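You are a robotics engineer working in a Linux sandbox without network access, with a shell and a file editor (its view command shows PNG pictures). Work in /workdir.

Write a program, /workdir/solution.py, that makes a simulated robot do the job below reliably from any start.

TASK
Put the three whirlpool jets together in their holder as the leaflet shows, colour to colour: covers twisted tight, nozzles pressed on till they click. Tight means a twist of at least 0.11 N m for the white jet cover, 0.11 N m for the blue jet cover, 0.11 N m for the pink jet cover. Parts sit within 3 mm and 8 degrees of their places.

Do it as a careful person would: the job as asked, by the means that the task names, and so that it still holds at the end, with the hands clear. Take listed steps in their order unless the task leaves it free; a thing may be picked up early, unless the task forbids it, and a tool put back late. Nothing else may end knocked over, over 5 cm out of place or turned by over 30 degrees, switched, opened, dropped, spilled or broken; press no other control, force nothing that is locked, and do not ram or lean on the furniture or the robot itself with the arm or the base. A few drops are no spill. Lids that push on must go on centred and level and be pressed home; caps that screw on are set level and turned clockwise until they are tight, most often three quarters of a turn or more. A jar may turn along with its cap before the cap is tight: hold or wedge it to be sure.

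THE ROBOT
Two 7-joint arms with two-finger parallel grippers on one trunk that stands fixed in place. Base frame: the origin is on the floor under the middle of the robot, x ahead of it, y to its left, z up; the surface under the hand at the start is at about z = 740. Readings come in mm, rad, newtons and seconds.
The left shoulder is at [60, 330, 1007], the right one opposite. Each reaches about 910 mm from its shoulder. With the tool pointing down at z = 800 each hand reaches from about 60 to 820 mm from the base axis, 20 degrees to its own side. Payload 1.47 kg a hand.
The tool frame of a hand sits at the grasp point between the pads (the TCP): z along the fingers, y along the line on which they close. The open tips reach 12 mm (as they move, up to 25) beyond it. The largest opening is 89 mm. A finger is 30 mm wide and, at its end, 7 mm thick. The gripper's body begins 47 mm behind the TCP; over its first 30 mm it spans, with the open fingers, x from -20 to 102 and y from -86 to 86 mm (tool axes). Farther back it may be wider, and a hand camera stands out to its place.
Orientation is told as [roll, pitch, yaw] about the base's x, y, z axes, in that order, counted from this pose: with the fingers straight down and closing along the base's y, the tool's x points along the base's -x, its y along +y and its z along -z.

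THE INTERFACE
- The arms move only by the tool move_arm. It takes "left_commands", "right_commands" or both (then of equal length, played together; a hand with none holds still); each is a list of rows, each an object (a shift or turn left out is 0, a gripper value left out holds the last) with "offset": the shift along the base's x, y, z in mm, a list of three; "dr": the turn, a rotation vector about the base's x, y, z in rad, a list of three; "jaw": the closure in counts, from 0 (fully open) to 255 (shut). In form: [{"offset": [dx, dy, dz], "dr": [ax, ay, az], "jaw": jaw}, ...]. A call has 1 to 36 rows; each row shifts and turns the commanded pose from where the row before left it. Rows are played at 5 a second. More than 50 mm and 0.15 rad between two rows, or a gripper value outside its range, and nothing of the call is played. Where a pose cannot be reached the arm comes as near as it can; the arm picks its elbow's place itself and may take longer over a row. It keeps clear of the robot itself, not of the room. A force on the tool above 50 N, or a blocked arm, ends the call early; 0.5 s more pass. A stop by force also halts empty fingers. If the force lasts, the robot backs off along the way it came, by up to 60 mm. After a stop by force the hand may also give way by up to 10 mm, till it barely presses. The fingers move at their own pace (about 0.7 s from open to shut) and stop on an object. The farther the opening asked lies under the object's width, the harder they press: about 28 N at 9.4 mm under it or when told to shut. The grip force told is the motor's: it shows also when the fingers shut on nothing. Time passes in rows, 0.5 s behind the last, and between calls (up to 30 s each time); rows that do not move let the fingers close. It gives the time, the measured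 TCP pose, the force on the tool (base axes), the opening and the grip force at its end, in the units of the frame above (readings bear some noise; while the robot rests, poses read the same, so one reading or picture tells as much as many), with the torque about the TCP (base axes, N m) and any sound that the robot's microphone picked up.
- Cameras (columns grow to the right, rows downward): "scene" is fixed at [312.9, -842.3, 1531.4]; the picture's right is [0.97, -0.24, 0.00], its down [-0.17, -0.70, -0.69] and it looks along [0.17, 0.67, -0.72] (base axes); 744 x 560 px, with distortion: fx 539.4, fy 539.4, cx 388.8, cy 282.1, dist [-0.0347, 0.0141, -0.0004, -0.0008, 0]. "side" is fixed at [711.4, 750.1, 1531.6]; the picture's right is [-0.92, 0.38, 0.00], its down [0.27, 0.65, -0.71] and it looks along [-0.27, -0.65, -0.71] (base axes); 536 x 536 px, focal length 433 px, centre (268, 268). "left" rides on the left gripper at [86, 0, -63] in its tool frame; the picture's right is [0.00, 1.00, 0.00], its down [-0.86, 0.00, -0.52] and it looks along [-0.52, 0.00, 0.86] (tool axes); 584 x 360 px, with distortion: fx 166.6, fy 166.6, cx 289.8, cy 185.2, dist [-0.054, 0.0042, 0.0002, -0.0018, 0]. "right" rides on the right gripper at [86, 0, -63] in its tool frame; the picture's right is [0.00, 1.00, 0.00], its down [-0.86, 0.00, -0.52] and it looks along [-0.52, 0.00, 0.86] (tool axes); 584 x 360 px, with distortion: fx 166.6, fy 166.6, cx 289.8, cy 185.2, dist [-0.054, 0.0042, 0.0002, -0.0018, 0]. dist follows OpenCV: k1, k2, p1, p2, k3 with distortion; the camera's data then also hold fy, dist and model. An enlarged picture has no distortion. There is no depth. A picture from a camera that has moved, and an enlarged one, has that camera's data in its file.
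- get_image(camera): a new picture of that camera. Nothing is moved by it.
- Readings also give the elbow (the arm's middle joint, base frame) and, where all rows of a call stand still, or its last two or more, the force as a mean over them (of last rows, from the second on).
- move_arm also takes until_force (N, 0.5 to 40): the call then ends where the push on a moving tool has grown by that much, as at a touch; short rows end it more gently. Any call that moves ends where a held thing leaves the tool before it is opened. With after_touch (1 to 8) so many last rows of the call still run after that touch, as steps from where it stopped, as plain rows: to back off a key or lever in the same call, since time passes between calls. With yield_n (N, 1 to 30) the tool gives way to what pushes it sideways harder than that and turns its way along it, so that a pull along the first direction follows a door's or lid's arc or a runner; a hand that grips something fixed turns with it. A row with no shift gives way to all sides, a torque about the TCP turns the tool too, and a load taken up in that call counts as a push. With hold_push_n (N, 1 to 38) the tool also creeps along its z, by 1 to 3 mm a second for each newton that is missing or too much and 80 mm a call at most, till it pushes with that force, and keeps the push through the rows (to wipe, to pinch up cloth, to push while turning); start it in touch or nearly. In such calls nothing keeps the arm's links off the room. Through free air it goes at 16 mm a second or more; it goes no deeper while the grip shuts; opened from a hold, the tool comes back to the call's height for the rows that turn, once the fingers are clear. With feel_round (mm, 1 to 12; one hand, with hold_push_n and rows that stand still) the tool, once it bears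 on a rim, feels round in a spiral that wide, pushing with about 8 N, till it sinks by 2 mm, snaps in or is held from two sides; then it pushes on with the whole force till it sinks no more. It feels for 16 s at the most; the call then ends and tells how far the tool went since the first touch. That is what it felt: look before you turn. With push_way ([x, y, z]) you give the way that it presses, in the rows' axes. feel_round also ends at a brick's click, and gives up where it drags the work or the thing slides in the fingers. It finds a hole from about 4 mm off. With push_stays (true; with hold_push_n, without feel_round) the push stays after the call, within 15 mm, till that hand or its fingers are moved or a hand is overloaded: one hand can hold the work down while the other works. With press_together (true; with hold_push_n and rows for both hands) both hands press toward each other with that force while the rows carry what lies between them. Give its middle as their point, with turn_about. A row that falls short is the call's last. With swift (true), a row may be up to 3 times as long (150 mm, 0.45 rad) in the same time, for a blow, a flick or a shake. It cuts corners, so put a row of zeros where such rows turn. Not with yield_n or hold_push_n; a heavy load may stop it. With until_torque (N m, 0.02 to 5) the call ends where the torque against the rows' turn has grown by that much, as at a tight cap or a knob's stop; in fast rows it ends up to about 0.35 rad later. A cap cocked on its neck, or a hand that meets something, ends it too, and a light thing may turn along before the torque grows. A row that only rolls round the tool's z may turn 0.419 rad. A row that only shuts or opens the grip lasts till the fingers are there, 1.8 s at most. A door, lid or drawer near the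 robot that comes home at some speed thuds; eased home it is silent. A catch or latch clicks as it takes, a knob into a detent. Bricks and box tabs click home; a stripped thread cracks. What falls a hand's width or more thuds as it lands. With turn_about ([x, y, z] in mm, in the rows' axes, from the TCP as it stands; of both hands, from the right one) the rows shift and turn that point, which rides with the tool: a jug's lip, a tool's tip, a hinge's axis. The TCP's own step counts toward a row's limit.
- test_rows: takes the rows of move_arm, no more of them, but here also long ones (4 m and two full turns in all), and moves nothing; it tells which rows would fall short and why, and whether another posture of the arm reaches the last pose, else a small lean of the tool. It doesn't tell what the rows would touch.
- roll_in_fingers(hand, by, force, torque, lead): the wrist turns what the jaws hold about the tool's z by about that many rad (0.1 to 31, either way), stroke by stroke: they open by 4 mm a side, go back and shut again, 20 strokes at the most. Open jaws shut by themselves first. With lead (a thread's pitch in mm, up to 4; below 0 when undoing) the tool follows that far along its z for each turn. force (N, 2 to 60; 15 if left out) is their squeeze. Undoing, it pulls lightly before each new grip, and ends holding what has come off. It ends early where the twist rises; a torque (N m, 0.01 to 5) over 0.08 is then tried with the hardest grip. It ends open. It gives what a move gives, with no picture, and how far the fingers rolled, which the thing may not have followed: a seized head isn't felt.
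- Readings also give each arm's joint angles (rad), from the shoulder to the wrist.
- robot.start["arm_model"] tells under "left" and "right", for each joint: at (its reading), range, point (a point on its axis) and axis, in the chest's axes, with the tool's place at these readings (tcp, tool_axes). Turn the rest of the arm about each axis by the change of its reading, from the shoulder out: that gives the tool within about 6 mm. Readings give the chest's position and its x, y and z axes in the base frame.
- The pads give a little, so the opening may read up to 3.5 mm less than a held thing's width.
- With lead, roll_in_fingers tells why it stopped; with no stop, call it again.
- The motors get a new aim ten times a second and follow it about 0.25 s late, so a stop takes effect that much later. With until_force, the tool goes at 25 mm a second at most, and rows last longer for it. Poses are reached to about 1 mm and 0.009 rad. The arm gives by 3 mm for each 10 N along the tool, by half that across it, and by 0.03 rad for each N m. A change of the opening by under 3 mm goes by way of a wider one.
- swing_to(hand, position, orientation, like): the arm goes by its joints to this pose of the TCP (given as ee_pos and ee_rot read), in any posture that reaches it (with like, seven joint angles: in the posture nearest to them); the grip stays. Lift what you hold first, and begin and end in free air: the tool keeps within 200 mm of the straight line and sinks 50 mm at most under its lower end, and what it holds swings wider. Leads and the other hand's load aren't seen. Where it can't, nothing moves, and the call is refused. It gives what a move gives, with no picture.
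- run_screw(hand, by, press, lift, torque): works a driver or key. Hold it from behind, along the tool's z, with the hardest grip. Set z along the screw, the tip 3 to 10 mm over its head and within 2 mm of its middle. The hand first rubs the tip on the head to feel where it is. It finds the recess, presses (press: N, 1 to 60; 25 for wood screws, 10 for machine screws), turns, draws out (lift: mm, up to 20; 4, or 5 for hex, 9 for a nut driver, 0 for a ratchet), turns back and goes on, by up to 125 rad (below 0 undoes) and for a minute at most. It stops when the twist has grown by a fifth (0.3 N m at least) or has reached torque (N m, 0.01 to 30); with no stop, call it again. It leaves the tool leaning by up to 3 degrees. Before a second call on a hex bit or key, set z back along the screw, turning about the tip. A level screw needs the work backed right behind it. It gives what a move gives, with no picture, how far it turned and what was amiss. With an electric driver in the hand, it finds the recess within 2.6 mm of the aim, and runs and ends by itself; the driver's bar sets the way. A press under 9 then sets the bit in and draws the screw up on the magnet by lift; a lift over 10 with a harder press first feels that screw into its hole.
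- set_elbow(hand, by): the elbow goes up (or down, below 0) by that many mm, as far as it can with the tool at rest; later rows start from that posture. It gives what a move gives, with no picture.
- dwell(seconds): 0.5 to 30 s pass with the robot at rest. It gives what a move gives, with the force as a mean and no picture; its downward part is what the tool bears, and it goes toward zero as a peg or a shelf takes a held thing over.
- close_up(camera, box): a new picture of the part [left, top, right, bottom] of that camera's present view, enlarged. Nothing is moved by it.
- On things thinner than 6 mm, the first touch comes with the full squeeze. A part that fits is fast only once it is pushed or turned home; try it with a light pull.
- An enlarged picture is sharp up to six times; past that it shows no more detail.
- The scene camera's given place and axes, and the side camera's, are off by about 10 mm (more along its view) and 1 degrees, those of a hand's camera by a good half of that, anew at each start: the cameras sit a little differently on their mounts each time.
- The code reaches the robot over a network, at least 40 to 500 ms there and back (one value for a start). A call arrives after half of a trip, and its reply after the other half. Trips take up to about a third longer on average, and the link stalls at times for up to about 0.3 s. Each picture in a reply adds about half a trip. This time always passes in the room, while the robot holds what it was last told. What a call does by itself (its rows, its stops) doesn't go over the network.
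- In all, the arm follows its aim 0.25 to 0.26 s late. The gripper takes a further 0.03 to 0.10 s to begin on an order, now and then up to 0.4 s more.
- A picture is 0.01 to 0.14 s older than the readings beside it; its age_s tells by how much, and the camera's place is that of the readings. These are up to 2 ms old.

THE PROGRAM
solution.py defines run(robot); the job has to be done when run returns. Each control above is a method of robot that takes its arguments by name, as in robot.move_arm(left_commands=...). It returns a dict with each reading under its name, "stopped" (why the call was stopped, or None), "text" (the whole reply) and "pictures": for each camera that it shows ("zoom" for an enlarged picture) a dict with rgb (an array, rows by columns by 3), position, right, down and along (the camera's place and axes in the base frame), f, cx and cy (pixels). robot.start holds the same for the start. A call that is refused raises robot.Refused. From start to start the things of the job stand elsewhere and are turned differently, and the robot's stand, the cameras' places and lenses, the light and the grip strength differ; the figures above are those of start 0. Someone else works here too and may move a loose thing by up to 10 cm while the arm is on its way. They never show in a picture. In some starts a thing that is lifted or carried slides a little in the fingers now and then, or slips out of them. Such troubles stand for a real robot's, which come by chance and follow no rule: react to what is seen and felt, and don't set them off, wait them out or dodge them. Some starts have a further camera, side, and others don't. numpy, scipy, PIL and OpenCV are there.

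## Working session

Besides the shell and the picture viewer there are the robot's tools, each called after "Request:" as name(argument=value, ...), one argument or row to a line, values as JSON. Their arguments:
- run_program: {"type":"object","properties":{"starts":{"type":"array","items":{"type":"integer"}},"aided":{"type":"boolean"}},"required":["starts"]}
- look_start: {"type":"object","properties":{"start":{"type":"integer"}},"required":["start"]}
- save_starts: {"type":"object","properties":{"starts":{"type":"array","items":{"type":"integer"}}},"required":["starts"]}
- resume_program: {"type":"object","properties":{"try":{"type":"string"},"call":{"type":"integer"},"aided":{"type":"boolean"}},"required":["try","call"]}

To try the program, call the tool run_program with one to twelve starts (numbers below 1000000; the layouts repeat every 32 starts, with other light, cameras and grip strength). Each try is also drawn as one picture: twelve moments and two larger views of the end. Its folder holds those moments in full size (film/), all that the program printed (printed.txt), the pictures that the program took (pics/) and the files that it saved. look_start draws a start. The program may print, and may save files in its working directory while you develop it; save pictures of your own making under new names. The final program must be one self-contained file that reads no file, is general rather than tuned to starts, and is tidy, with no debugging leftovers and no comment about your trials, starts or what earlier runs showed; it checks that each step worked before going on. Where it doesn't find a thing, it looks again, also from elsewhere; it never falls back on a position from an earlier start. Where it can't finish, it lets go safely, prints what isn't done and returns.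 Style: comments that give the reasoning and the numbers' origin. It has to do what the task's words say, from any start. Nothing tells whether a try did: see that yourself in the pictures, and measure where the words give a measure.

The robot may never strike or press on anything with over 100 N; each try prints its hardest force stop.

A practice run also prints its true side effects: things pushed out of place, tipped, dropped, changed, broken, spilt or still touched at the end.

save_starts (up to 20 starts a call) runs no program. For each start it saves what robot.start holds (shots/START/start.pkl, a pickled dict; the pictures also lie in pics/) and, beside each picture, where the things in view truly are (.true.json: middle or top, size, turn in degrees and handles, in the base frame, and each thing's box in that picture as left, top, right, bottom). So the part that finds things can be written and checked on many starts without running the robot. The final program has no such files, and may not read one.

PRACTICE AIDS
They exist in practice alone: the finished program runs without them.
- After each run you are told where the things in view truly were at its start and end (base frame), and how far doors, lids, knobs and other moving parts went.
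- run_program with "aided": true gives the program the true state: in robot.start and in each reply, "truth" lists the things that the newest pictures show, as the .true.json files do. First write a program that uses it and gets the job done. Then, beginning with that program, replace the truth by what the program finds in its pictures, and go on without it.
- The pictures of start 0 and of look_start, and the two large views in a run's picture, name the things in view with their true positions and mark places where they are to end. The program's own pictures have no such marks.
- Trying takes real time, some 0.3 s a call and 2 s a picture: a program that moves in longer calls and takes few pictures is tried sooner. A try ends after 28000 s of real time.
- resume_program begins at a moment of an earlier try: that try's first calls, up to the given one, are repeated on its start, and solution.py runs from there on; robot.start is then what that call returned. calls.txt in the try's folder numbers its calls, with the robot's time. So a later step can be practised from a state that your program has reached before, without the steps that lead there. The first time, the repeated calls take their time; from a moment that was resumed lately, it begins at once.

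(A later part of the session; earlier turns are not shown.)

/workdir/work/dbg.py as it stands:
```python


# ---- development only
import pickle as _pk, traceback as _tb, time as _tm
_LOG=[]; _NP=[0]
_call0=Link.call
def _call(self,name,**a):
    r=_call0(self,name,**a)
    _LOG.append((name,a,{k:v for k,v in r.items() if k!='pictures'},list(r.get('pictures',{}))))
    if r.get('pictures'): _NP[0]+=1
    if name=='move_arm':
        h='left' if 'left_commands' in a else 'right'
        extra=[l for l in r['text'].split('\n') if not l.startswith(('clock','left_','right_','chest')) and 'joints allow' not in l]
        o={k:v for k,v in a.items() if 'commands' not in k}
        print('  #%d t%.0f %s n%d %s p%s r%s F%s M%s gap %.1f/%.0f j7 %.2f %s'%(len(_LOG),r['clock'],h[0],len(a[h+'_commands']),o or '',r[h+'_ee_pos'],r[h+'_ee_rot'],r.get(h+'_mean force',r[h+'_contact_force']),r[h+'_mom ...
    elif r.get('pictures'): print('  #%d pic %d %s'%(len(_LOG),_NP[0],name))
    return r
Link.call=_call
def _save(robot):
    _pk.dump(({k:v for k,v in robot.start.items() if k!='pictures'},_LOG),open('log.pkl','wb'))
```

```bash
cd /workdir; ls src work runs; cat work/build.sh; cat src/a_head.py src/b_shapes.py
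```

```text
runs:
002_start0
003_start3
004_start0
005_start0
006_start0
006_start10
006_start13
006_start15
006_start4
006_start6

src:
a_head.py
b_shapes.py
c_view.py
d_arm.py
e_calib.py

work:
_all.py
a.png
ana.py
b.png
base.py
build.sh
cal1.py
calL.npy
calR.npy
dbg.py
dots.pkl
lib.py
m0.png
m1.py
m12.png
m4.png
m8.png
meas.py
meas2.py
meas3.py
meas4.py
mont.py
t1.py
t2.py
#!/bin/bash
# build.sh [main.py] : dev build; no argument: final build
cd /workdir
cat src/[a-y]_*.py > solution.py
if [ -n "$1" ]; then cat work/dbg.py "work/$1" >> solution.py; fi
python3 -c "import ast;ast.parse(open('solution.py').read())" && wc -l solution.py
"""Assemble three whirlpool jets in their holder, in the order of the leaflet.

Lengths are in mm, angles in rad, forces in N, all in the robot's base frame unless said otherwise.
"""
from dataclasses import dataclass, field

import cv2
import numpy as np
from scipy import ndimage
from scipy.optimize import least_squares
from scipy.spatial.transform import Rotation

UP = np.array([0.0, 0.0, 1.0])
TABLE = 740.0


# ----------------------------------------------------------------------------------------------
# Geometry
# ----------------------------------------------------------------------------------------------

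def turn(vector):
    return Rotation.from_rotvec(vector).as_matrix()


def about_z(angle):
    return turn([0.0, 0.0, angle])


def rotvec(matrix):
    return Rotation.from_matrix(matrix).as_rotvec()


def wrap(angle, period=2 * np.pi):
    return (angle + period / 2) % period - period / 2


def heading(vector):
    return float(np.arctan2(vector[1], vector[0]))


def level(angle, length=1.0):
    """The horizontal vector of that heading."""
    return length * np.array([np.cos(angle), np.sin(angle), 0.0])


def at_height(point, z):
    return np.array([point[0], point[1], z], float)


def apart(a, b):
    """Horizontal distance."""
    return float(np.hypot(a[0] - b[0], a[1] - b[1]))


@dataclass
class Pose:
    """A frame: its origin p and its axes as the columns of R."""
    p: np.ndarray
    R: np.ndarray = field(default_factory=lambda: np.eye(3))

    def __matmul__(self, other):
        return Pose(self.p + self.R @ other.p, self.R @ other.R)

    def inverse(self):
        return Pose(-self.R.T @ self.p, self.R.T)

    def apply(self, points):
        return np.asarray(points, float) @ self.R.T + self.p

    def shifted(self, offset):
        return Pose(self.p + offset, self.R)

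    @property
    def yaw(self):
        return heading(self.R[:, 0])

    @property
    def tilt(self):
        return float(np.arccos(np.clip(self.R[2, 2], -1, 1)))


# ----------------------------------------------------------------------------------------------
# The things of the job. Sizes were measured in enlarged pictures from several sides, to about
# 0.3 mm. A part's frame has its origin in the middle of its underside and z along its axis.
# ----------------------------------------------------------------------------------------------

def arc(radius, z, centre=(0.0, 0.0), start=0.0, span=2 * np.pi, count=60):
    """Edge points as rows of [point, tangent]."""
    a = start + span * (np.arange(count) + 0.5) / count
    return np.column_stack([centre[0] + radius * np.cos(a), centre[1] + radius * np.sin(a),
                            np.full(count, float(z)), -np.sin(a), np.cos(a), np.zeros(count)])


def segment(a, b, count):
    """Edge points along a straight edge, short of its corners."""
    a, b = np.array(a, float), np.array(b, float)
    points = a + np.linspace(0.12, 0.88, count)[:, None] * (b - a)
    return np.hstack([points, np.tile((b - a) / np.linalg.norm(b - a), (count, 1))])


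def silhouette(profile, eye, count=90):
    """Edge points on the outline of a convex body of revolution, as seen from eye."""
    cloud = np.vstack([arc(r, z, count=96)[:, :3] for r, z in profile])
    sight = cloud.mean(0) - eye
    sight /= np.linalg.norm(sight)
    across = np.linalg.svd(sight[None])[2][1:]
    flat = (cloud - eye) @ across.T / ((cloud - eye) @ sight)[:, None]
    order = cv2.convexHull((1000 * flat).astype(np.float32), returnPoints=False)[:, 0]
    order = np.append(order, order[0])
    run = np.append(0, np.cumsum(np.linalg.norm(np.diff(flat[order], axis=0), axis=1)))
    where = (np.arange(count) + 0.5) / count * run[-1]
    k = np.searchsorted(run, where) - 1
    a, b = cloud[order[k]], cloud[order[k + 1]]
    points = a + ((where - run[k]) / (run[k + 1] - run[k]))[:, None] * (b - a)
    return np.hstack([points, (b - a) / np.linalg.norm(b - a, axis=1)[:, None]])


def hidden_by_drum(points, eye, radius, bottom, top):
    """Which points lie behind an upright cylinder round the z axis."""
    hidden = np.zeros(len(points), bool)
    if eye[2] > top:
        for z in np.linspace(bottom, top, 9):
            share = (z - points[:, 2]) / (eye[2] - points[:, 2])
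            crossing = points[:, :2] + share[:, None] * (eye[:2] - points[:, :2])
            hidden |= (share > 0) & (np.linalg.norm(crossing, axis=1) < radius)
    return hidden


RING_PITCH = 125.0
RING_INNER, RING_OUTER = 45.0, 51.1
PLATE_TOP, RING_TOP, LABEL_TOP = 7.7, 15.5, 8.3
LABEL_X = -67.3
PLATE_X, PLATE_Y = (-77.0, 60.0), 191.0


def holder_edges(eye):
    """The holder's frame: origin under the middle ring, y along the row, the slots toward -x."""
    edges = []
    for y in (-RING_PITCH, 0.0, RING_PITCH):
        # A colour label is 50 x 12 inside a black border 2 wide.
        for half_x, half_y in ((6.0, 25.0), (8.0, 27.0)):
            corners = [(LABEL_X + sx * half_x, y + sy * half_y, LABEL_TOP)
                       for sx, sy in ((1, 1), (-1, 1), (-1, -1), (1, -1))]
            for k in range(4):
                edges.append(segment(corners[k - 1], corners[k], 5 if k % 2 else 12))
        # A ring shows its outer foot toward the eye; on its far side, its inner foot and outer top.
        for radius, z, toward in ((RING_OUTER, PLATE_TOP, True), (RING_OUTER, RING_TOP, False),
                                  (RING_INNER, PLATE_TOP, False)):
            ring = arc(radius, z, (0.0, y), -np.pi + 0.35, 2 * np.pi - 0.7, 40)
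            outward = np.column_stack([ring[:, 4], -ring[:, 3]])
            facing = np.sum(outward * (eye[:2] - ring[:, :2]), axis=1) > 0
            edges.append(ring[facing == toward])
    return np.vstack(edges)


@dataclass
class Shape:
    name: str
    radius: float
    height: float
    profile: tuple      # (radius, z) of the convex main body
    circles: tuple      # (radius, z) of the sharp circles that show from above

    def edges(self, eye):
        edges = [silhouette(self.profile, eye)]
        edges += [arc(r, z) for r, z in self.circles if eye[2] > z + 0.25 * np.hypot(*eye[:2])]
        return np.vstack(edges)


HOUSING = Shape('housing', 44.0, 32.0, ((44.0, 1.3), (44.0, 26.7), (43.0, 28.0)), ((40.0, 28.0),))
BUSH = Shape('bush', 8.0, 8.0, ((8.0, 0.0), (8.0, 8.0)), ((8.0, 8.0), (4.25, 8.0)))
IMPELLER = Shape('impeller', 26.0, 25.0, ((26.0, 5.9), (26.0, 6.0)), ((8.0, 24.7), (3.25, 24.7)))
COVER = Shape('cover', 48.3, 32.5, ((48.3, 0.0), (48.3, 11.0), (47.5, 12.5)), ())
NOZZLE = Shape('nozzle', 9.5, 17.5, ((9.5, 0.0), (9.5, 11.0), (8.4, 14.8), (6.0, 17.0), (4.0, 17.5)),
               ((4.0, 17.5),))

RIM_TOP, HOUSING_FLOOR = 28.0, 3.0
LUG_END, LUG_HALF, LUG_TOP = 53.0, 5.8, 11.6
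STUD_CIRCLE, STUD_TOP, STUD_DOT = 34.0, 19.7, 3.25
KNOB_RADIUS, COVER_TOP = 19.0, 12.5


def lug_edges(eye):
    """The top of the housing's lug, which points along the housing's x."""
    edges = np.vstack([segment((45, LUG_HALF, LUG_TOP), (LUG_END, LUG_HALF, LUG_TOP), 8),
                       segment((45, -LUG_HALF, LUG_TOP), (LUG_END, -LUG_HALF, LUG_TOP), 8),
                       segment((LUG_END, -LUG_HALF, LUG_TOP), (LUG_END, LUG_HALF, LUG_TOP), 8)])
    return edges[~hidden_by_drum(edges[:, :3], eye, HOUSING.radius + 0.5, LUG_TOP, RIM_TOP)]


def stud_edges(eye):
    """The black dots on the cover's two studs, which lie on the cover's x axis."""
    edges = np.vstack([arc(STUD_DOT, STUD_TOP, (x, 0.0), count=16) for x in (STUD_CIRCLE, -STUD_CIRCLE)])
    return edges[~hidden_by_drum(edges[:, :3], eye, KNOB_RADIUS + 0.5, STUD_TOP, COVER.height)]


def sieve_edges():
    """The 19 black dots on the cover's knob: one, then rings of 6 and 12."""
    dots = [level(2 * np.pi * k / count, radius) for radius, count in ((0, 1), (6.22, 6), (11.77, 12))
            for k in range(count)]
    return np.vstack([arc(1.7, COVER.height, dot, count=6) for dot in dots])
```

```bash
cd /workdir; cat src/c_view.py
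```

```text
# ----------------------------------------------------------------------------------------------
# Pictures
# ----------------------------------------------------------------------------------------------

class View:
    """One picture and its camera.

    mount is the error of the camera's given pose: a rotation vector and a shift, in its own axes.
    """

    def __init__(self, picture, mount=np.zeros(6)):
        self.rgb = np.ascontiguousarray(picture['rgb'], dtype=np.uint8)
        axes = np.column_stack([picture['right'], picture['down'], picture['along']])
        self.given = Pose(np.array(picture['position'], float), Rotation.from_matrix(axes).as_matrix())
        self.f = np.array([picture['f'], picture.get('fy', picture['f'])], float)
        # cx and cy count from the picture's corner, array indices from the first pixel's middle.
        self.centre = np.array([picture['cx'], picture['cy']], float) - 0.5
        self.dist = picture.get('dist')
        self.covered = np.zeros(self.rgb.shape[:2], np.uint8)
        self.set_mount(mount)
        # The square root evens out the grain between dark and bright parts.
        self.tone = cv2.GaussianBlur(np.sqrt(self.rgb.astype(np.float32)), (0, 0), 0.8)
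        self.slope_u = cv2.Sobel(self.tone, cv2.CV_32F, 1, 0, scale=0.125)
        self.slope_v = cv2.Sobel(self.tone, cv2.CV_32F, 0, 1, scale=0.125)
        self.grain = max(float(np.median(np.linalg.norm(self.slope_u, axis=2))), 0.02)

    def set_mount(self, mount):
        self.camera = self.given @ Pose(np.array(mount[3:6], float), turn(mount[:3]))

    def project(self, points):
        q = (np.asarray(points, float) - self.camera.p) @ self.camera.R
        u = q[..., :2] / np.maximum(q[..., 2:], 1e-3)
        if self.dist is not None:
            k1, k2, p1, p2, k3 = self.dist
            x, y = np.clip(u[..., :1], -4, 4), np.clip(u[..., 1:], -4, 4)
            r2 = x * x + y * y
            u = u * (1 + r2 * (k1 + r2 * (k2 + r2 * k3))) + np.concatenate(
                [2 * p1 * x * y + p2 * (r2 + 2 * x * x), p1 * (r2 + 2 * y * y) + 2 * p2 * x * y], -1)
        return u * self.f + self.centre

    def on_plane(self, pixel, z):
        """Where the ray through a pixel of an undistorted picture meets the height z."""
        ray = self.camera.R @ np.append((pixel - self.centre) / self.f, 1.0)
        return self.camera.p + ray * (z - self.camera.p[2]) / ray[2]

    def pixel_size(self, point):
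        return float((point - self.camera.p) @ self.camera.R[:, 2] / self.f[0])

    def shows(self, pixels, margin=3):
        rows, cols = self.covered.shape
        u, v = pixels[..., 0], pixels[..., 1]
        inside = (u > margin) & (u < cols - 1 - margin) & (v > margin) & (v < rows - 1 - margin)
        return inside & (self.covered[np.clip(v, 0, rows - 1).astype(int), np.clip(u, 0, cols - 1).astype(int)] == 0)

    def cover(self, corners):
        """Leave out what lies behind the convex body with these corners."""
        outline = cv2.convexHull(np.clip(self.project(corners), -5000, 5000).astype(np.int32))
        cv2.fillConvexPoly(self.covered, outline, 1)

    @staticmethod
    def sample(image, pixels):
        grid = pixels.reshape(len(pixels), -1, 2).astype(np.float32)
        values = cv2.remap(image, grid[..., 0], grid[..., 1], cv2.INTER_LINEAR, borderMode=cv2.BORDER_REPLICATE)
        return values.reshape(pixels.shape[:-1] + image.shape[2:])

    def colours_at(self, points):
        """The colours at these points in space, and which of them the picture shows."""
        pixels = self.project(points)
        return self.sample(self.rgb, pixels).astype(np.float32), self.shows(pixels, 1)

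    def contrast(self, pixels, normals):
        """Strength of an edge across the normals; pixels is [edge point, trial, 2]."""
        slope = (self.sample(self.slope_u, pixels) * normals[:, None, :1]
                 + self.sample(self.slope_v, pixels) * normals[:, None, 1:])
        return np.linalg.norm(slope, axis=-1)

    def outline(self, pose, edges):
        """The edge points that the picture shows, with their pixels and normals."""
        pixels = self.project(pose.apply(edges[:, :3]))
        along = self.project(pose.apply(edges[:, :3] + 0.05 * edges[:, 3:])) - pixels
        along /= np.maximum(np.linalg.norm(along, axis=1), 1e-9)[:, None]
        keep = self.shows(pixels)
        return edges[keep, :3], pixels[keep], along[keep, ::-1] * [1, -1]

    def support(self, pose, edges):
        """Mean edge strength along an outline, from 0 to 1; strong edges don't outvote weak ones."""
        _, pixels, normals = self.outline(pose, edges)
        if len(pixels) == 0:
            return 0.0
        strength = self.contrast(pixels[:, None], normals)
        return float(np.mean(strength / (strength + 6 * self.grain)))

    def best_shift(self, pose, edges, reach):
        """The shift in pixels, by up to reach mm, that lays an outline best on the picture's edges."""
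        _, pixels, normals = self.outline(pose, edges)
        if len(pixels) < 8:
            return np.zeros(2)
        pixels, normals = pixels[::1 + len(pixels) // 200], normals[::1 + len(pixels) // 200]
        steps = 1.5 * np.arange(1, min(reach / self.pixel_size(pose.p) / 1.5, 60) + 1)
        steps = np.concatenate([-steps[::-1], [0.0], steps])
        shifts = np.stack(np.meshgrid(steps, steps), -1).reshape(-1, 2)
        strength = self.contrast(pixels[:, None] + shifts, normals)
        return shifts[np.argmax(np.mean(strength / (strength + 6 * self.grain), axis=0))]

    def match(self, pose, edges, reach, shift=np.zeros(2)):
        """Pair each edge point with the clearest edge within reach pixels across it.

        Gives the points, the pixels found, the normals, and how many points were in view.
        """
        points, pixels, normals = self.outline(pose, edges)
        if len(points) == 0:
            return points, pixels, normals, 0
        pixels = pixels + shift
        steps = np.arange(-reach, reach + 0.1, 0.5)
        strength = self.contrast(pixels[:, None] + steps[None, :, None] * normals[:, None], normals)
        peak = (strength[:, 1:-1] >= strength[:, :-2]) & (strength[:, 1:-1] > strength[:, 2:])
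        merit = strength[:, 1:-1] * peak * np.exp(-0.5 * (steps[1:-1] / reach) ** 2)
        row, k = np.arange(len(points)), np.argmax(merit, axis=1) + 1
        before, top, after = strength[row, k - 1], strength[row, k], strength[row, k + 1]
        good = peak[row, k - 1] & (top > 3 * self.grain)
        offset = steps[k] + 0.25 * (before - after) / np.minimum(before - 2 * top + after, -1e-6)
        return points[good], (pixels + offset[:, None] * normals)[good], normals[good], len(points)

    def misfit(self, pose, matches):
        """Distance in pixels of each matched edge point from its edge."""
        points, pixels, normals, _ = matches
        return np.sum((self.project(pose.apply(points)) - pixels) * normals, axis=1)


def refine(view, pose, edges_from, freedom, reaches=(4.0, 2.5, 2.0)):
    """Fit a pose to the picture's edges. Gives the pose and the share of its outline that fits.

    edges_from(eye) gives the model's edge points as seen from eye, both in the model's frame.
    freedom holds rows of [shift, turn], each one standard deviation of what may be off.
    """
    freedom = np.array(freedom, float)

    def moved(x):
        step = x @ freedom
        return Pose(pose.p + step[:3], turn(step[3:]) @ pose.R)

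    x = np.zeros(len(freedom))
    for reach in reaches:
        now = moved(x)
        matches = view.match(now, edges_from(now.inverse().apply(view.camera.p)), reach)
        if len(matches[0]) < 12:
            return now, 0.0
        x = least_squares(lambda v: np.append(view.misfit(moved(v), matches), 0.5 * v), x,
                          loss='cauchy', f_scale=0.25 * reach, max_nfev=12).x
    close = max(1.0, 0.3 / view.pixel_size(pose.p))
    return moved(x), float(np.sum(np.abs(view.misfit(moved(x), matches)) < close) / matches[3])


def slide_onto_edges(view, pose, edges_from, reach, z):
    """Shift a pose horizontally to where its outline, of mean height z, fits best."""
    shift = view.best_shift(pose, edges_from(pose.inverse().apply(view.camera.p)), reach)
    middle = pose.p + z * UP
    return pose.shifted(view.on_plane(view.project(middle) + shift, middle[2]) - middle)


SLIDE = [[5, 0, 0, 0, 0, 0], [0, 5, 0, 0, 0, 0]]
SPIN = [[0, 0, 0, 0, 0, 0.1]]
RISE = [[0, 0, 3, 0, 0, 0]]
ROCK = [[0, 0, 0, 0.1, 0, 0], [0, 0, 0, 0, 0.1, 0]]


def plan_grid(x_range, y_range, z, cell):
    """Points of a horizontal grid, indexed [x, y]."""
    x, y = np.meshgrid(np.arange(*x_range, cell), np.arange(*y_range, cell), indexing='ij')
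    return np.dstack([x, y, np.full(x.shape, float(z))])


def find_holder(view):
    """Search the whole table for three dark rings in a row. Gives the pose and the correlation."""
    cell = 3.0
    grid = plan_grid((100, 1100), (-750, 750), TABLE + 12, cell)
    colours, seen = view.colours_at(grid)
    grey = np.log(colours.max(axis=2) + 10)
    dark = np.clip(cv2.blur(grey, (11, 11)) - grey, -0.5, 0.5) * seen
    local = plan_grid((-201, 202), (-201, 202), 0, cell)
    best = (-1.0, None)
    for yaw in np.radians(np.arange(-90, 90, 3.0)):
        q = local @ about_z(yaw)
        radius = np.hypot(q[..., 0], q[..., 1] - np.clip(np.round(q[..., 1] / RING_PITCH), -1, 1) * RING_PITCH)
        pattern = cv2.GaussianBlur((np.abs(radius - 48) < 4.5).astype(np.float32), (0, 0), 1.0)
        pattern -= cv2.blur(pattern, (11, 11))
        score = cv2.matchTemplate(dark.astype(np.float32), pattern, cv2.TM_CCORR) / np.sum(pattern ** 2)
        i, j = np.unravel_index(np.argmax(score), score.shape)
        if score[i, j] > best[0]:
            middle = grid[i + len(local) // 2, j + len(local) // 2]
            best = (float(score[i, j]), Pose(at_height(middle, TABLE), about_z(yaw)))
    score, pose = best
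    # The rings look the same from both ends; the coloured labels lie on the side of the slots.
    poses = [pose, Pose(pose.p, pose.R @ about_z(np.pi))]
    return max(poses, key=lambda p: np.ptp(np.diff(np.log(label_colours(view, p) + 5)), axis=0).sum()), score


def label_colours(view, holder):
    spots = plan_grid((-3, 3.1), (-15, 15.1), LABEL_TOP, 3.0).reshape(-1, 3)
    return np.array([np.median(view.colours_at(holder.apply(spots + [LABEL_X, y, 0]))[0], axis=0)
                     for y in (-RING_PITCH, 0.0, RING_PITCH)])
```

```bash
cd /workdir; cat src/d_arm.py src/e_calib.py; cat work/dbg.py work/m1.py work/lib.py work/mont.py
```

```text
# ----------------------------------------------------------------------------------------------
# An arm with its gripper and camera
# ----------------------------------------------------------------------------------------------

FULL_GAP = 89.0
FINGER_HALF = 15.0
# Shoulder to wrist. The arm stretches to 630; the rest is kept so that it can still be steered.
WRIST_REACH = 618.0


class Trouble(Exception):
    """A step did not work."""


def tool_axes(yaw, lean=0.0):
    """Fingers down, turned by yaw; lean > 0 tips them away from the camera's side."""
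    return about_z(yaw) @ turn([0.0, -lean, 0.0]) @ np.diag([-1.0, 1.0, -1.0])


def tip_depth(gap):
    """How far the tips reach beyond the TCP: they swing on 55 mm links (fitted to table touches)."""
    return 25.3 - 55.0 + np.sqrt(55.0 ** 2 - (gap / 2 - 8.5) ** 2)


def box_corners(x, y, z):
    return np.array([[a, b, c] for a in x for b in y for c in z], float)


def hand_hulls(gap):
    """Fingers, links and body as the corners of convex bodies, in the tool's axes."""
    tip, face = tip_depth(gap), gap / 2
    hulls = [box_corners((-38, 30), (-56, 56), (-75, -47))]
    for side in (1, -1):
        hulls.append(box_corners((-15, 15), (side * face, side * (face + 7)), (tip - 40, tip)))
        hulls.append(box_corners((-15, 15), (side * face, side * (face + 14)), (tip - 45, tip - 12)))
        hulls.append(np.vstack([box_corners((-19, 19), (side * (face + 2), side * (face + 22)), (tip - 32,)),
                                box_corners((-19, 19), (side * 5, side * (face / 2 + 64)), (-47,))]))
    return hulls


class Arm:
    def __init__(self, link, name):
        self.link, self.name = link, name
        self.side = 1 if name == 'left' else -1
        model = link.robot.start['arm_model'][name]
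        self.shoulder = np.array(link.robot.start['chest position']) + model['point'][1]
        self.mount = np.zeros(6)
        self.aim = self.pose

    def reading(self, key):
        return self.link.reply[f'{self.name}_{key}']

    @property
    def pose(self):
        return Pose(np.array(self.reading('ee_pos'), float),
                    Rotation.from_euler('xyz', self.reading('ee_rot')).as_matrix() @ tool_axes(0.0))

    @property
    def gap(self):
        return float(self.reading('finger_gap'))

    def bearing(self, point):
        return heading(point - self.shoulder)

    def wound(self, pose):
        """About how far the last joint is wound from its near end, 0 to 2 pi, in this pose."""
        yaw = heading(pose.R[:, 1]) - np.pi / 2
        return (self.side * (yaw - self.bearing(pose.p))) % (2 * np.pi)

    def reaches(self, pose):
        """The wrist joint lies 247 behind the TCP and 76 toward the shoulder (from the arm model)."""
        z = pose.R[:, 2]
        flange = pose.p - 247.0 * z - self.shoulder
        outward = level(self.bearing(pose.p))
        outward -= (outward @ z) * z
        wrist = flange - 76.0 * outward / np.linalg.norm(outward)
        return 200.0 < np.linalg.norm(wrist) < WRIST_REACH and 0.15 < self.wound(pose) < 6.0

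    def rows_to(self, start, goal, step, winding):
        """Rows from start to goal; the yaw goes the way round that changes the winding as given."""
        yaws = [heading(p.R[:, 1]) - np.pi / 2 for p in (start, goal)]
        sweep = self.side * winding + wrap(self.bearing(goal.p) - self.bearing(start.p))
        sweep += wrap(yaws[1] - yaws[0] - sweep)
        first = about_z(-yaws[0]) @ start.R
        tipping = rotvec(about_z(-yaws[1]) @ goal.R @ first.T)
        count = int(np.ceil(max(np.linalg.norm(goal.p - start.p) / step,
                                np.hypot(sweep, np.linalg.norm(tipping)) / 0.14, 0.5)))
        axes = [about_z(yaws[0] + s * sweep) @ turn(s * tipping) @ first for s in np.linspace(0, 1, count + 1)]
        return [{'offset': ((goal.p - start.p) / count).tolist(), 'dr': rotvec(b @ a.T).tolist()}
                for a, b in zip(axes, axes[1:])]

    def play(self, rows, **options):
        """Play rows, 36 to a call. Gives the reason of a stop, or None."""
        for first in range(0, len(rows), 36):
            stopped = self.link.call('move_arm', **{f'{self.name}_commands': rows[first:first + 36]},
                                     **options)['stopped']
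            if stopped:
                return stopped
        return None

    def move(self, *goals, step=40.0, gap=None, rest=1, **options):
        """Go through the goals in straight lines. Gives the reason of a stop, or None."""
        rows, start = [], self.aim
        wound = self.reading('joint angles')[6] + np.pi
        for goal in goals:
            rows += self.rows_to(start, goal, step, self.wound(goal) - wound)
            start, wound = goal, self.wound(goal)
        rows += [{'offset': [0.0, 0.0, 0.0]} for _ in range(rest)]
        if gap is not None:
            rows[0]['jaw'] = jaw_counts(gap)
        stopped = self.play(rows, **options)
        # Rows count from the commanded pose, which isn't told. The joints come to rest within a
        # millimetre of it, so it is reckoned along and drawn a little toward each reading.
        now = self.pose
        miss, twist = now.p - start.p, rotvec(now.R @ start.R.T)
        share = 1.0 if stopped or np.linalg.norm(miss) > 3 or np.linalg.norm(twist) > 0.03 else 0.35
        self.aim = Pose(start.p + share * miss, turn(share * twist) @ start.R)
        return stopped

    def go(self, *goals, **options):
        """A move through free air, which has to arrive."""
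        stopped = self.move(*goals, **options)
        if not stopped and not self.is_at(goals[-1]):
            stopped = self.move(goals[-1])
        if stopped or not self.is_at(goals[-1]):
            raise Trouble(f'the {self.name} hand did not get through: {stopped or "it fell short"}')

    def is_at(self, goal):
        return np.linalg.norm(self.pose.p - goal.p) < 3 and np.linalg.norm(rotvec(self.pose.R @ goal.R.T)) < 0.03

    def settle(self, goal, within=0.5):
        """Come as near to a pose as the joints' steps of about 1 mm allow."""
        for _ in range(3):
            miss = goal.apply([0, 0, 25.0]) - self.pose.apply([0, 0, 25.0])
            if np.linalg.norm(miss) < within:
                return
            self.move(goal)

    def set_gap(self, gap):
        self.play([{'jaw': jaw_counts(gap)}])

    def with_hand(self, picture):
        view = View(picture, self.mount)
        for corners in hand_hulls(self.gap):
            # Widened by 0.7 for the blur, or by 10 as long as the camera's place isn't known.
            margin = 0.7 if self.mount.any() else 10.0
            view.cover(self.pose.apply(corners + margin * np.sign(corners - corners.mean(0))))
        return view

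    def look(self):
        """The hand camera's whole picture."""
        return self.with_hand(self.link.call('get_image', camera=self.name)['pictures'][self.name])

    def zoom(self, centre, radius):
        """An enlarged picture that holds the ball of that radius round the centre."""
        whole = View(self.link.robot.start['pictures'][self.name])
        at_start = self.link.start_poses[self.name]
        whole.given = self.pose @ at_start.inverse() @ whole.given
        whole.set_mount(self.mount)
        sight = (centre - whole.camera.p) / np.linalg.norm(centre - whole.camera.p)
        if sight @ whole.camera.R[:, 2] < 0.4:
            raise Trouble('the place is out of the picture')
        across = np.linalg.svd(sight[None])[2][1:]
        pixels = whole.project(centre + arc(radius, 0, count=12)[:, :2] @ across)
        size = np.array(whole.rgb.shape[1::-1], float)
        # Past six times, an enlarged picture shows no more detail.
        half = size / 2 * np.clip(np.max(np.ptp(pixels, axis=0) / size), 1 / 6, 1)
        middle = np.clip((pixels.min(0) + pixels.max(0)) / 2, half, size - half)
        box = [int(round(v)) for v in np.append(middle - half, middle + half)]
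        return self.with_hand(self.link.call('close_up', camera=self.name, box=box)['pictures']['zoom'])


def jaw_counts(gap):
    return int(round(np.clip(255 * (1 - gap / FULL_GAP), 0, 255)))


class Link:
    """The robot and its latest readings."""

    def __init__(self, robot):
        self.robot, self.reply = robot, robot.start
        self.arms = [Arm(self, 'left'), Arm(self, 'right')]
        self.start_poses = {arm.name: arm.pose for arm in self.arms}

    def call(self, name, **arguments):
        reply = getattr(self.robot, name)(**arguments)
        if 'left_ee_pos' in reply:
            self.reply = reply
        return reply


# ----------------------------------------------------------------------------------------------
# The hand cameras sit several mm and half a degree off their given places, which is more than
# the parts' play. The holder, seen from several sides, tells by how much.
# ----------------------------------------------------------------------------------------------

def calibrate(arm, holder):
    """Sets the arm's camera mount. Gives the holder's pose."""
    # The two rings on the arm's own side.
    target = holder.apply([-20.0, 0.0, 0.0]) + [0.0, arm.side * RING_PITCH / 2, 0.0]
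    bearing = arm.bearing(target)
    views, matches = [], []
    # Turning the hand tells the camera's sideways error, leaning it the error in height, and
    # a change of distance its error in direction. Rows: winding, lean, height, set-back.
    for wound, lean, height, back in ((0.45, 0.0, 220, 0), (0.45, 0.0, 110, 10), (1.7, 0.0, 110, 10),
                                      (3.1, 0.0, 110, 10), (3.1, -0.5, 120, 40)):
        arm.go(Pose(target - level(bearing, back) + height * UP, tool_axes(bearing + arm.side * wound, lean)),
               gap=FULL_GAP, rest=2)
        view = arm.zoom(target, 95.0)
        seen = slide_onto_edges(view, holder, holder_edges, 25.0, PLATE_TOP)
        seen, _ = refine(view, seen, holder_edges, SLIDE + SPIN + [[0, 0, 10, 0, 0, 0]], (8.0, 5.0, 3.0))
        seen, share = refine(view, seen, holder_edges, SLIDE + SPIN + RISE + ROCK)
        if share > 0.45:
            views.append(view)
            matches.append(view.match(seen, holder_edges(seen.inverse().apply(view.camera.p)), 2.0))
            holder = adjust(arm, holder, views, matches)
    if len(views) < 4:
        raise Trouble(f'the {arm.name} camera did not see the holder well enough')
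    matches = []
    for view in views:
        view.set_mount(arm.mount)
        matches.append(view.match(holder, holder_edges(holder.inverse().apply(view.camera.p)), 2.0))
    return adjust(arm, holder, views, matches)


def adjust(arm, holder, views, matches):
    """Find the mount and the holder's pose that fit all views at once."""
    def placed(x):
        return Pose(x[6:9], about_z(x[9]))

    def misfit(x):
        errors = []
        for view, pairs in zip(views, matches):
            view.set_mount(x[:6])
            errors.append(view.misfit(placed(x), pairs))
        # What the task says of the mount, and of the table's height, keeps the first fits sane.
        return np.concatenate(errors + [x[:3] / 0.02, x[3:6] / 10.0, [(x[8] - TABLE) / 1.0]])

    x = least_squares(misfit, np.concatenate([arm.mount, holder.p, [holder.yaw]]), x_scale='jac',
                      loss='soft_l1', f_scale=0.5, max_nfev=40).x
    arm.mount = x[:6]
    return placed(x)




# ---- development only
import pickle as _pk, traceback as _tb, time as _tm
_LOG=[]; _NP=[0]
_call0=Link.call
def _call(self,name,**a):
    r=_call0(self,name,**a)
    _LOG.append((name,a,{k:v for k,v in r.items() if k!='pictures'},list(r.get('pictures',{}))))
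    if r.get('pictures'): _NP[0]+=1
    if name=='move_arm':
        h='left' if 'left_commands' in a else 'right'
        extra=[l for l in r['text'].split('\n') if not l.startswith(('clock','left_','right_','chest')) and 'joints allow' not in l]
        o={k:v for k,v in a.items() if 'commands' not in k}
        print('  #%d t%.0f %s n%d %s p%s r%s F%s M%s gap %.1f/%.0f j7 %.2f %s'%(len(_LOG),r['clock'],h[0],len(a[h+'_commands']),o or '',r[h+'_ee_pos'],r[h+'_ee_rot'],r.get(h+'_mean force',r[h+'_contact_force']),r[h+'_moment'][2],r[h+'_finger_gap'],r[h+'_grasp_force'],r[h+'_joint angles'][6],' | '.join(extra)[:260]))
    elif r.get('pictures'): print('  #%d pic %d %s'%(len(_LOG),_NP[0],name))
    return r
Link.call=_call
def _save(robot):
    _pk.dump(({k:v for k,v in robot.start.items() if k!='pictures'},_LOG),open('log.pkl','wb'))
def run(robot):
  try:
    link=Link(robot); L,R=link.arms
    holder,sc=max((find_holder(View(robot.start['pictures'][a.name])) for a in link.arms),key=lambda x:x[1])
    park=lambda a: Pose(np.array([340,a.side*430,960.]),tool_axes(a.side*0.8))
    for a,b in ((L,R),(R,L)):
        b.go(park(b))
        holder=calibrate(a,holder)
        print('CAL',a.name,np.round(a.mount,4),np.round(holder.p,2),round(holder.yaw,4))
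        for x,y,z,lean in ((-90,140,210,0),(-90,420,210,0),(170,420,200,0.25),(150,140,200,0.25)):
            p=holder.p+[x,a.side*y,z]
            g=Pose(p,tool_axes(a.bearing(p)+a.side*0.3,lean))
            while not a.reaches(g): g=g.shifted(level(a.bearing(p),-10))
            a.go(g); a.look()
            a.zoom(holder.p+[-150 if x<0 else 170,a.side*y,0],150)
    # the hand's shape
    L.go(Pose(np.array([450,120,900.]),tool_axes(0.0)),gap=25)
    R.go(Pose(np.array([450,-150,980.]),tool_axes(-1.57+3.14,0.0)) if False else Pose(np.array([400,-200,950.]),tool_axes(0.1)))
    for c in ('scene',):
        v=View(robot.start['pictures'][c])
        for yaw in (0,1.57):
            L.go(Pose(np.array([450,120,900.]),tool_axes(yaw)))
            u=v.project(np.array([450,120,980.])); w=170/v.pixel_size(np.array([450,120,980.]))
            link.call('close_up',camera=c,box=[int(max(u[0]-w*1.33,0)),int(max(u[1]-w,0)),int(min(u[0]+w*1.33,744)),int(min(u[1]+w,560))])
  finally: _save(robot)
import glob, json, pickle, sys, time
from PIL import Image
import os
_src=''.join(open(f).read() for f in sorted(glob.glob('/workdir/src/[a-y]_*.py')))
open('/workdir/work/_all.py','w').write(_src)
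from _all import *
def load(path):
    d=json.load(open(path+'.json')); d['rgb']=np.array(Image.open(path+'.png').convert('RGB')); return d
def over(view,items,sc=2,gam=.7):
    im=cv2.resize((255*(view.rgb/255.)**gam).astype(np.uint8),None,fx=sc,fy=sc,interpolation=cv2.INTER_CUBIC)
    for pose,e,col in items:
        for u in (view.outline(pose,e)[1]+.5)*sc-.5: cv2.circle(im,(int(round(u[0])),int(round(u[1]))),1 if sc>1 else 0,col,-1)
    return im
def tile(ims,cols,out='/workdir/work/a.png'):
    h=max(i.shape[0] for i in ims); w=max(i.shape[1] for i in ims)
    W=np.zeros((h*((len(ims)+cols-1)//cols),w*cols,3),np.uint8)
    for k,i in enumerate(ims): W[h*(k//cols):h*(k//cols)+i.shape[0],w*(k%cols):w*(k%cols)+i.shape[1]]=i
    Image.fromarray(W).save(out)
import sys
from PIL import Image
# usage: mont.py out cols [r180] files...
out=sys.argv[1]; cols=int(sys.argv[2]); fs=sys.argv[3:]
rot=False; sc=1.0
if fs[0]=='r180': rot=True; fs=fs[1:]
if fs[0].startswith('s='): sc=float(fs[0][2:]); fs=fs[1:]
ims=[Image.open(f).convert('RGB') for f in fs]
if rot: ims=[i.rotate(180) for i in ims]
if sc!=1: ims=[i.resize((int(i.width*sc),int(i.height*sc)),Image.LANCZOS) for i in ims]
w=max(i.width for i in ims); h=max(i.height for i in ims)
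W=Image.new('RGB',(w*cols,h*((len(ims)+cols-1)//cols)))
for k,i in enumerate(ims): W.paste(i,(w*(k%cols),h*(k//cols)))
W.save(out)
```

```bash
cd /workdir; ls runs/006_start0 runs/006_start0/pics | head -80; ls start0 start0/pics; python3 work/mont.py work/a.png 2 $(ls runs/006_start0/pics/*.png | tail -2)
```

```text
runs/006_start0:
calls.txt
film
film.png
log.pkl
pics
printed.txt
solution.py

runs/006_start0/pics:
000_left.json
000_left.png
000_right.json
000_right.png
000_scene.json
000_scene.png
000_side.json
000_side.png
004_zoom.json
004_zoom.png
006_zoom.json
006_zoom.png
009_zoom.json
009_zoom.png
011_zoom.json
011_zoom.png
014_zoom.json
014_zoom.png
017_left.json
017_left.png
018_zoom.json
018_zoom.png
020_left.json
020_left.png
021_zoom.json
021_zoom.png
024_left.json
024_left.png
025_zoom.json
025_zoom.png
027_left.json
027_left.png
028_zoom.json
028_zoom.png
032_zoom.json
032_zoom.png
035_zoom.json
035_zoom.png
037_zoom.json
037_zoom.png
040_zoom.json
040_zoom.png
042_zoom.json
042_zoom.png
045_right.json
045_right.png
046_zoom.json
046_zoom.png
048_right.json
048_right.png
049_zoom.json
049_zoom.png
052_right.json
052_right.png
053_zoom.json
053_zoom.png
055_right.json
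055_right.png
056_zoom.json
056_zoom.png
061_zoom.json
061_zoom.png
064_zoom.json
064_zoom.png
start0:
pics

start0/pics:
000_left.json
000_left.png
000_right.json
000_right.png
000_scene.json
000_scene.png
000_side.json
000_side.png
```

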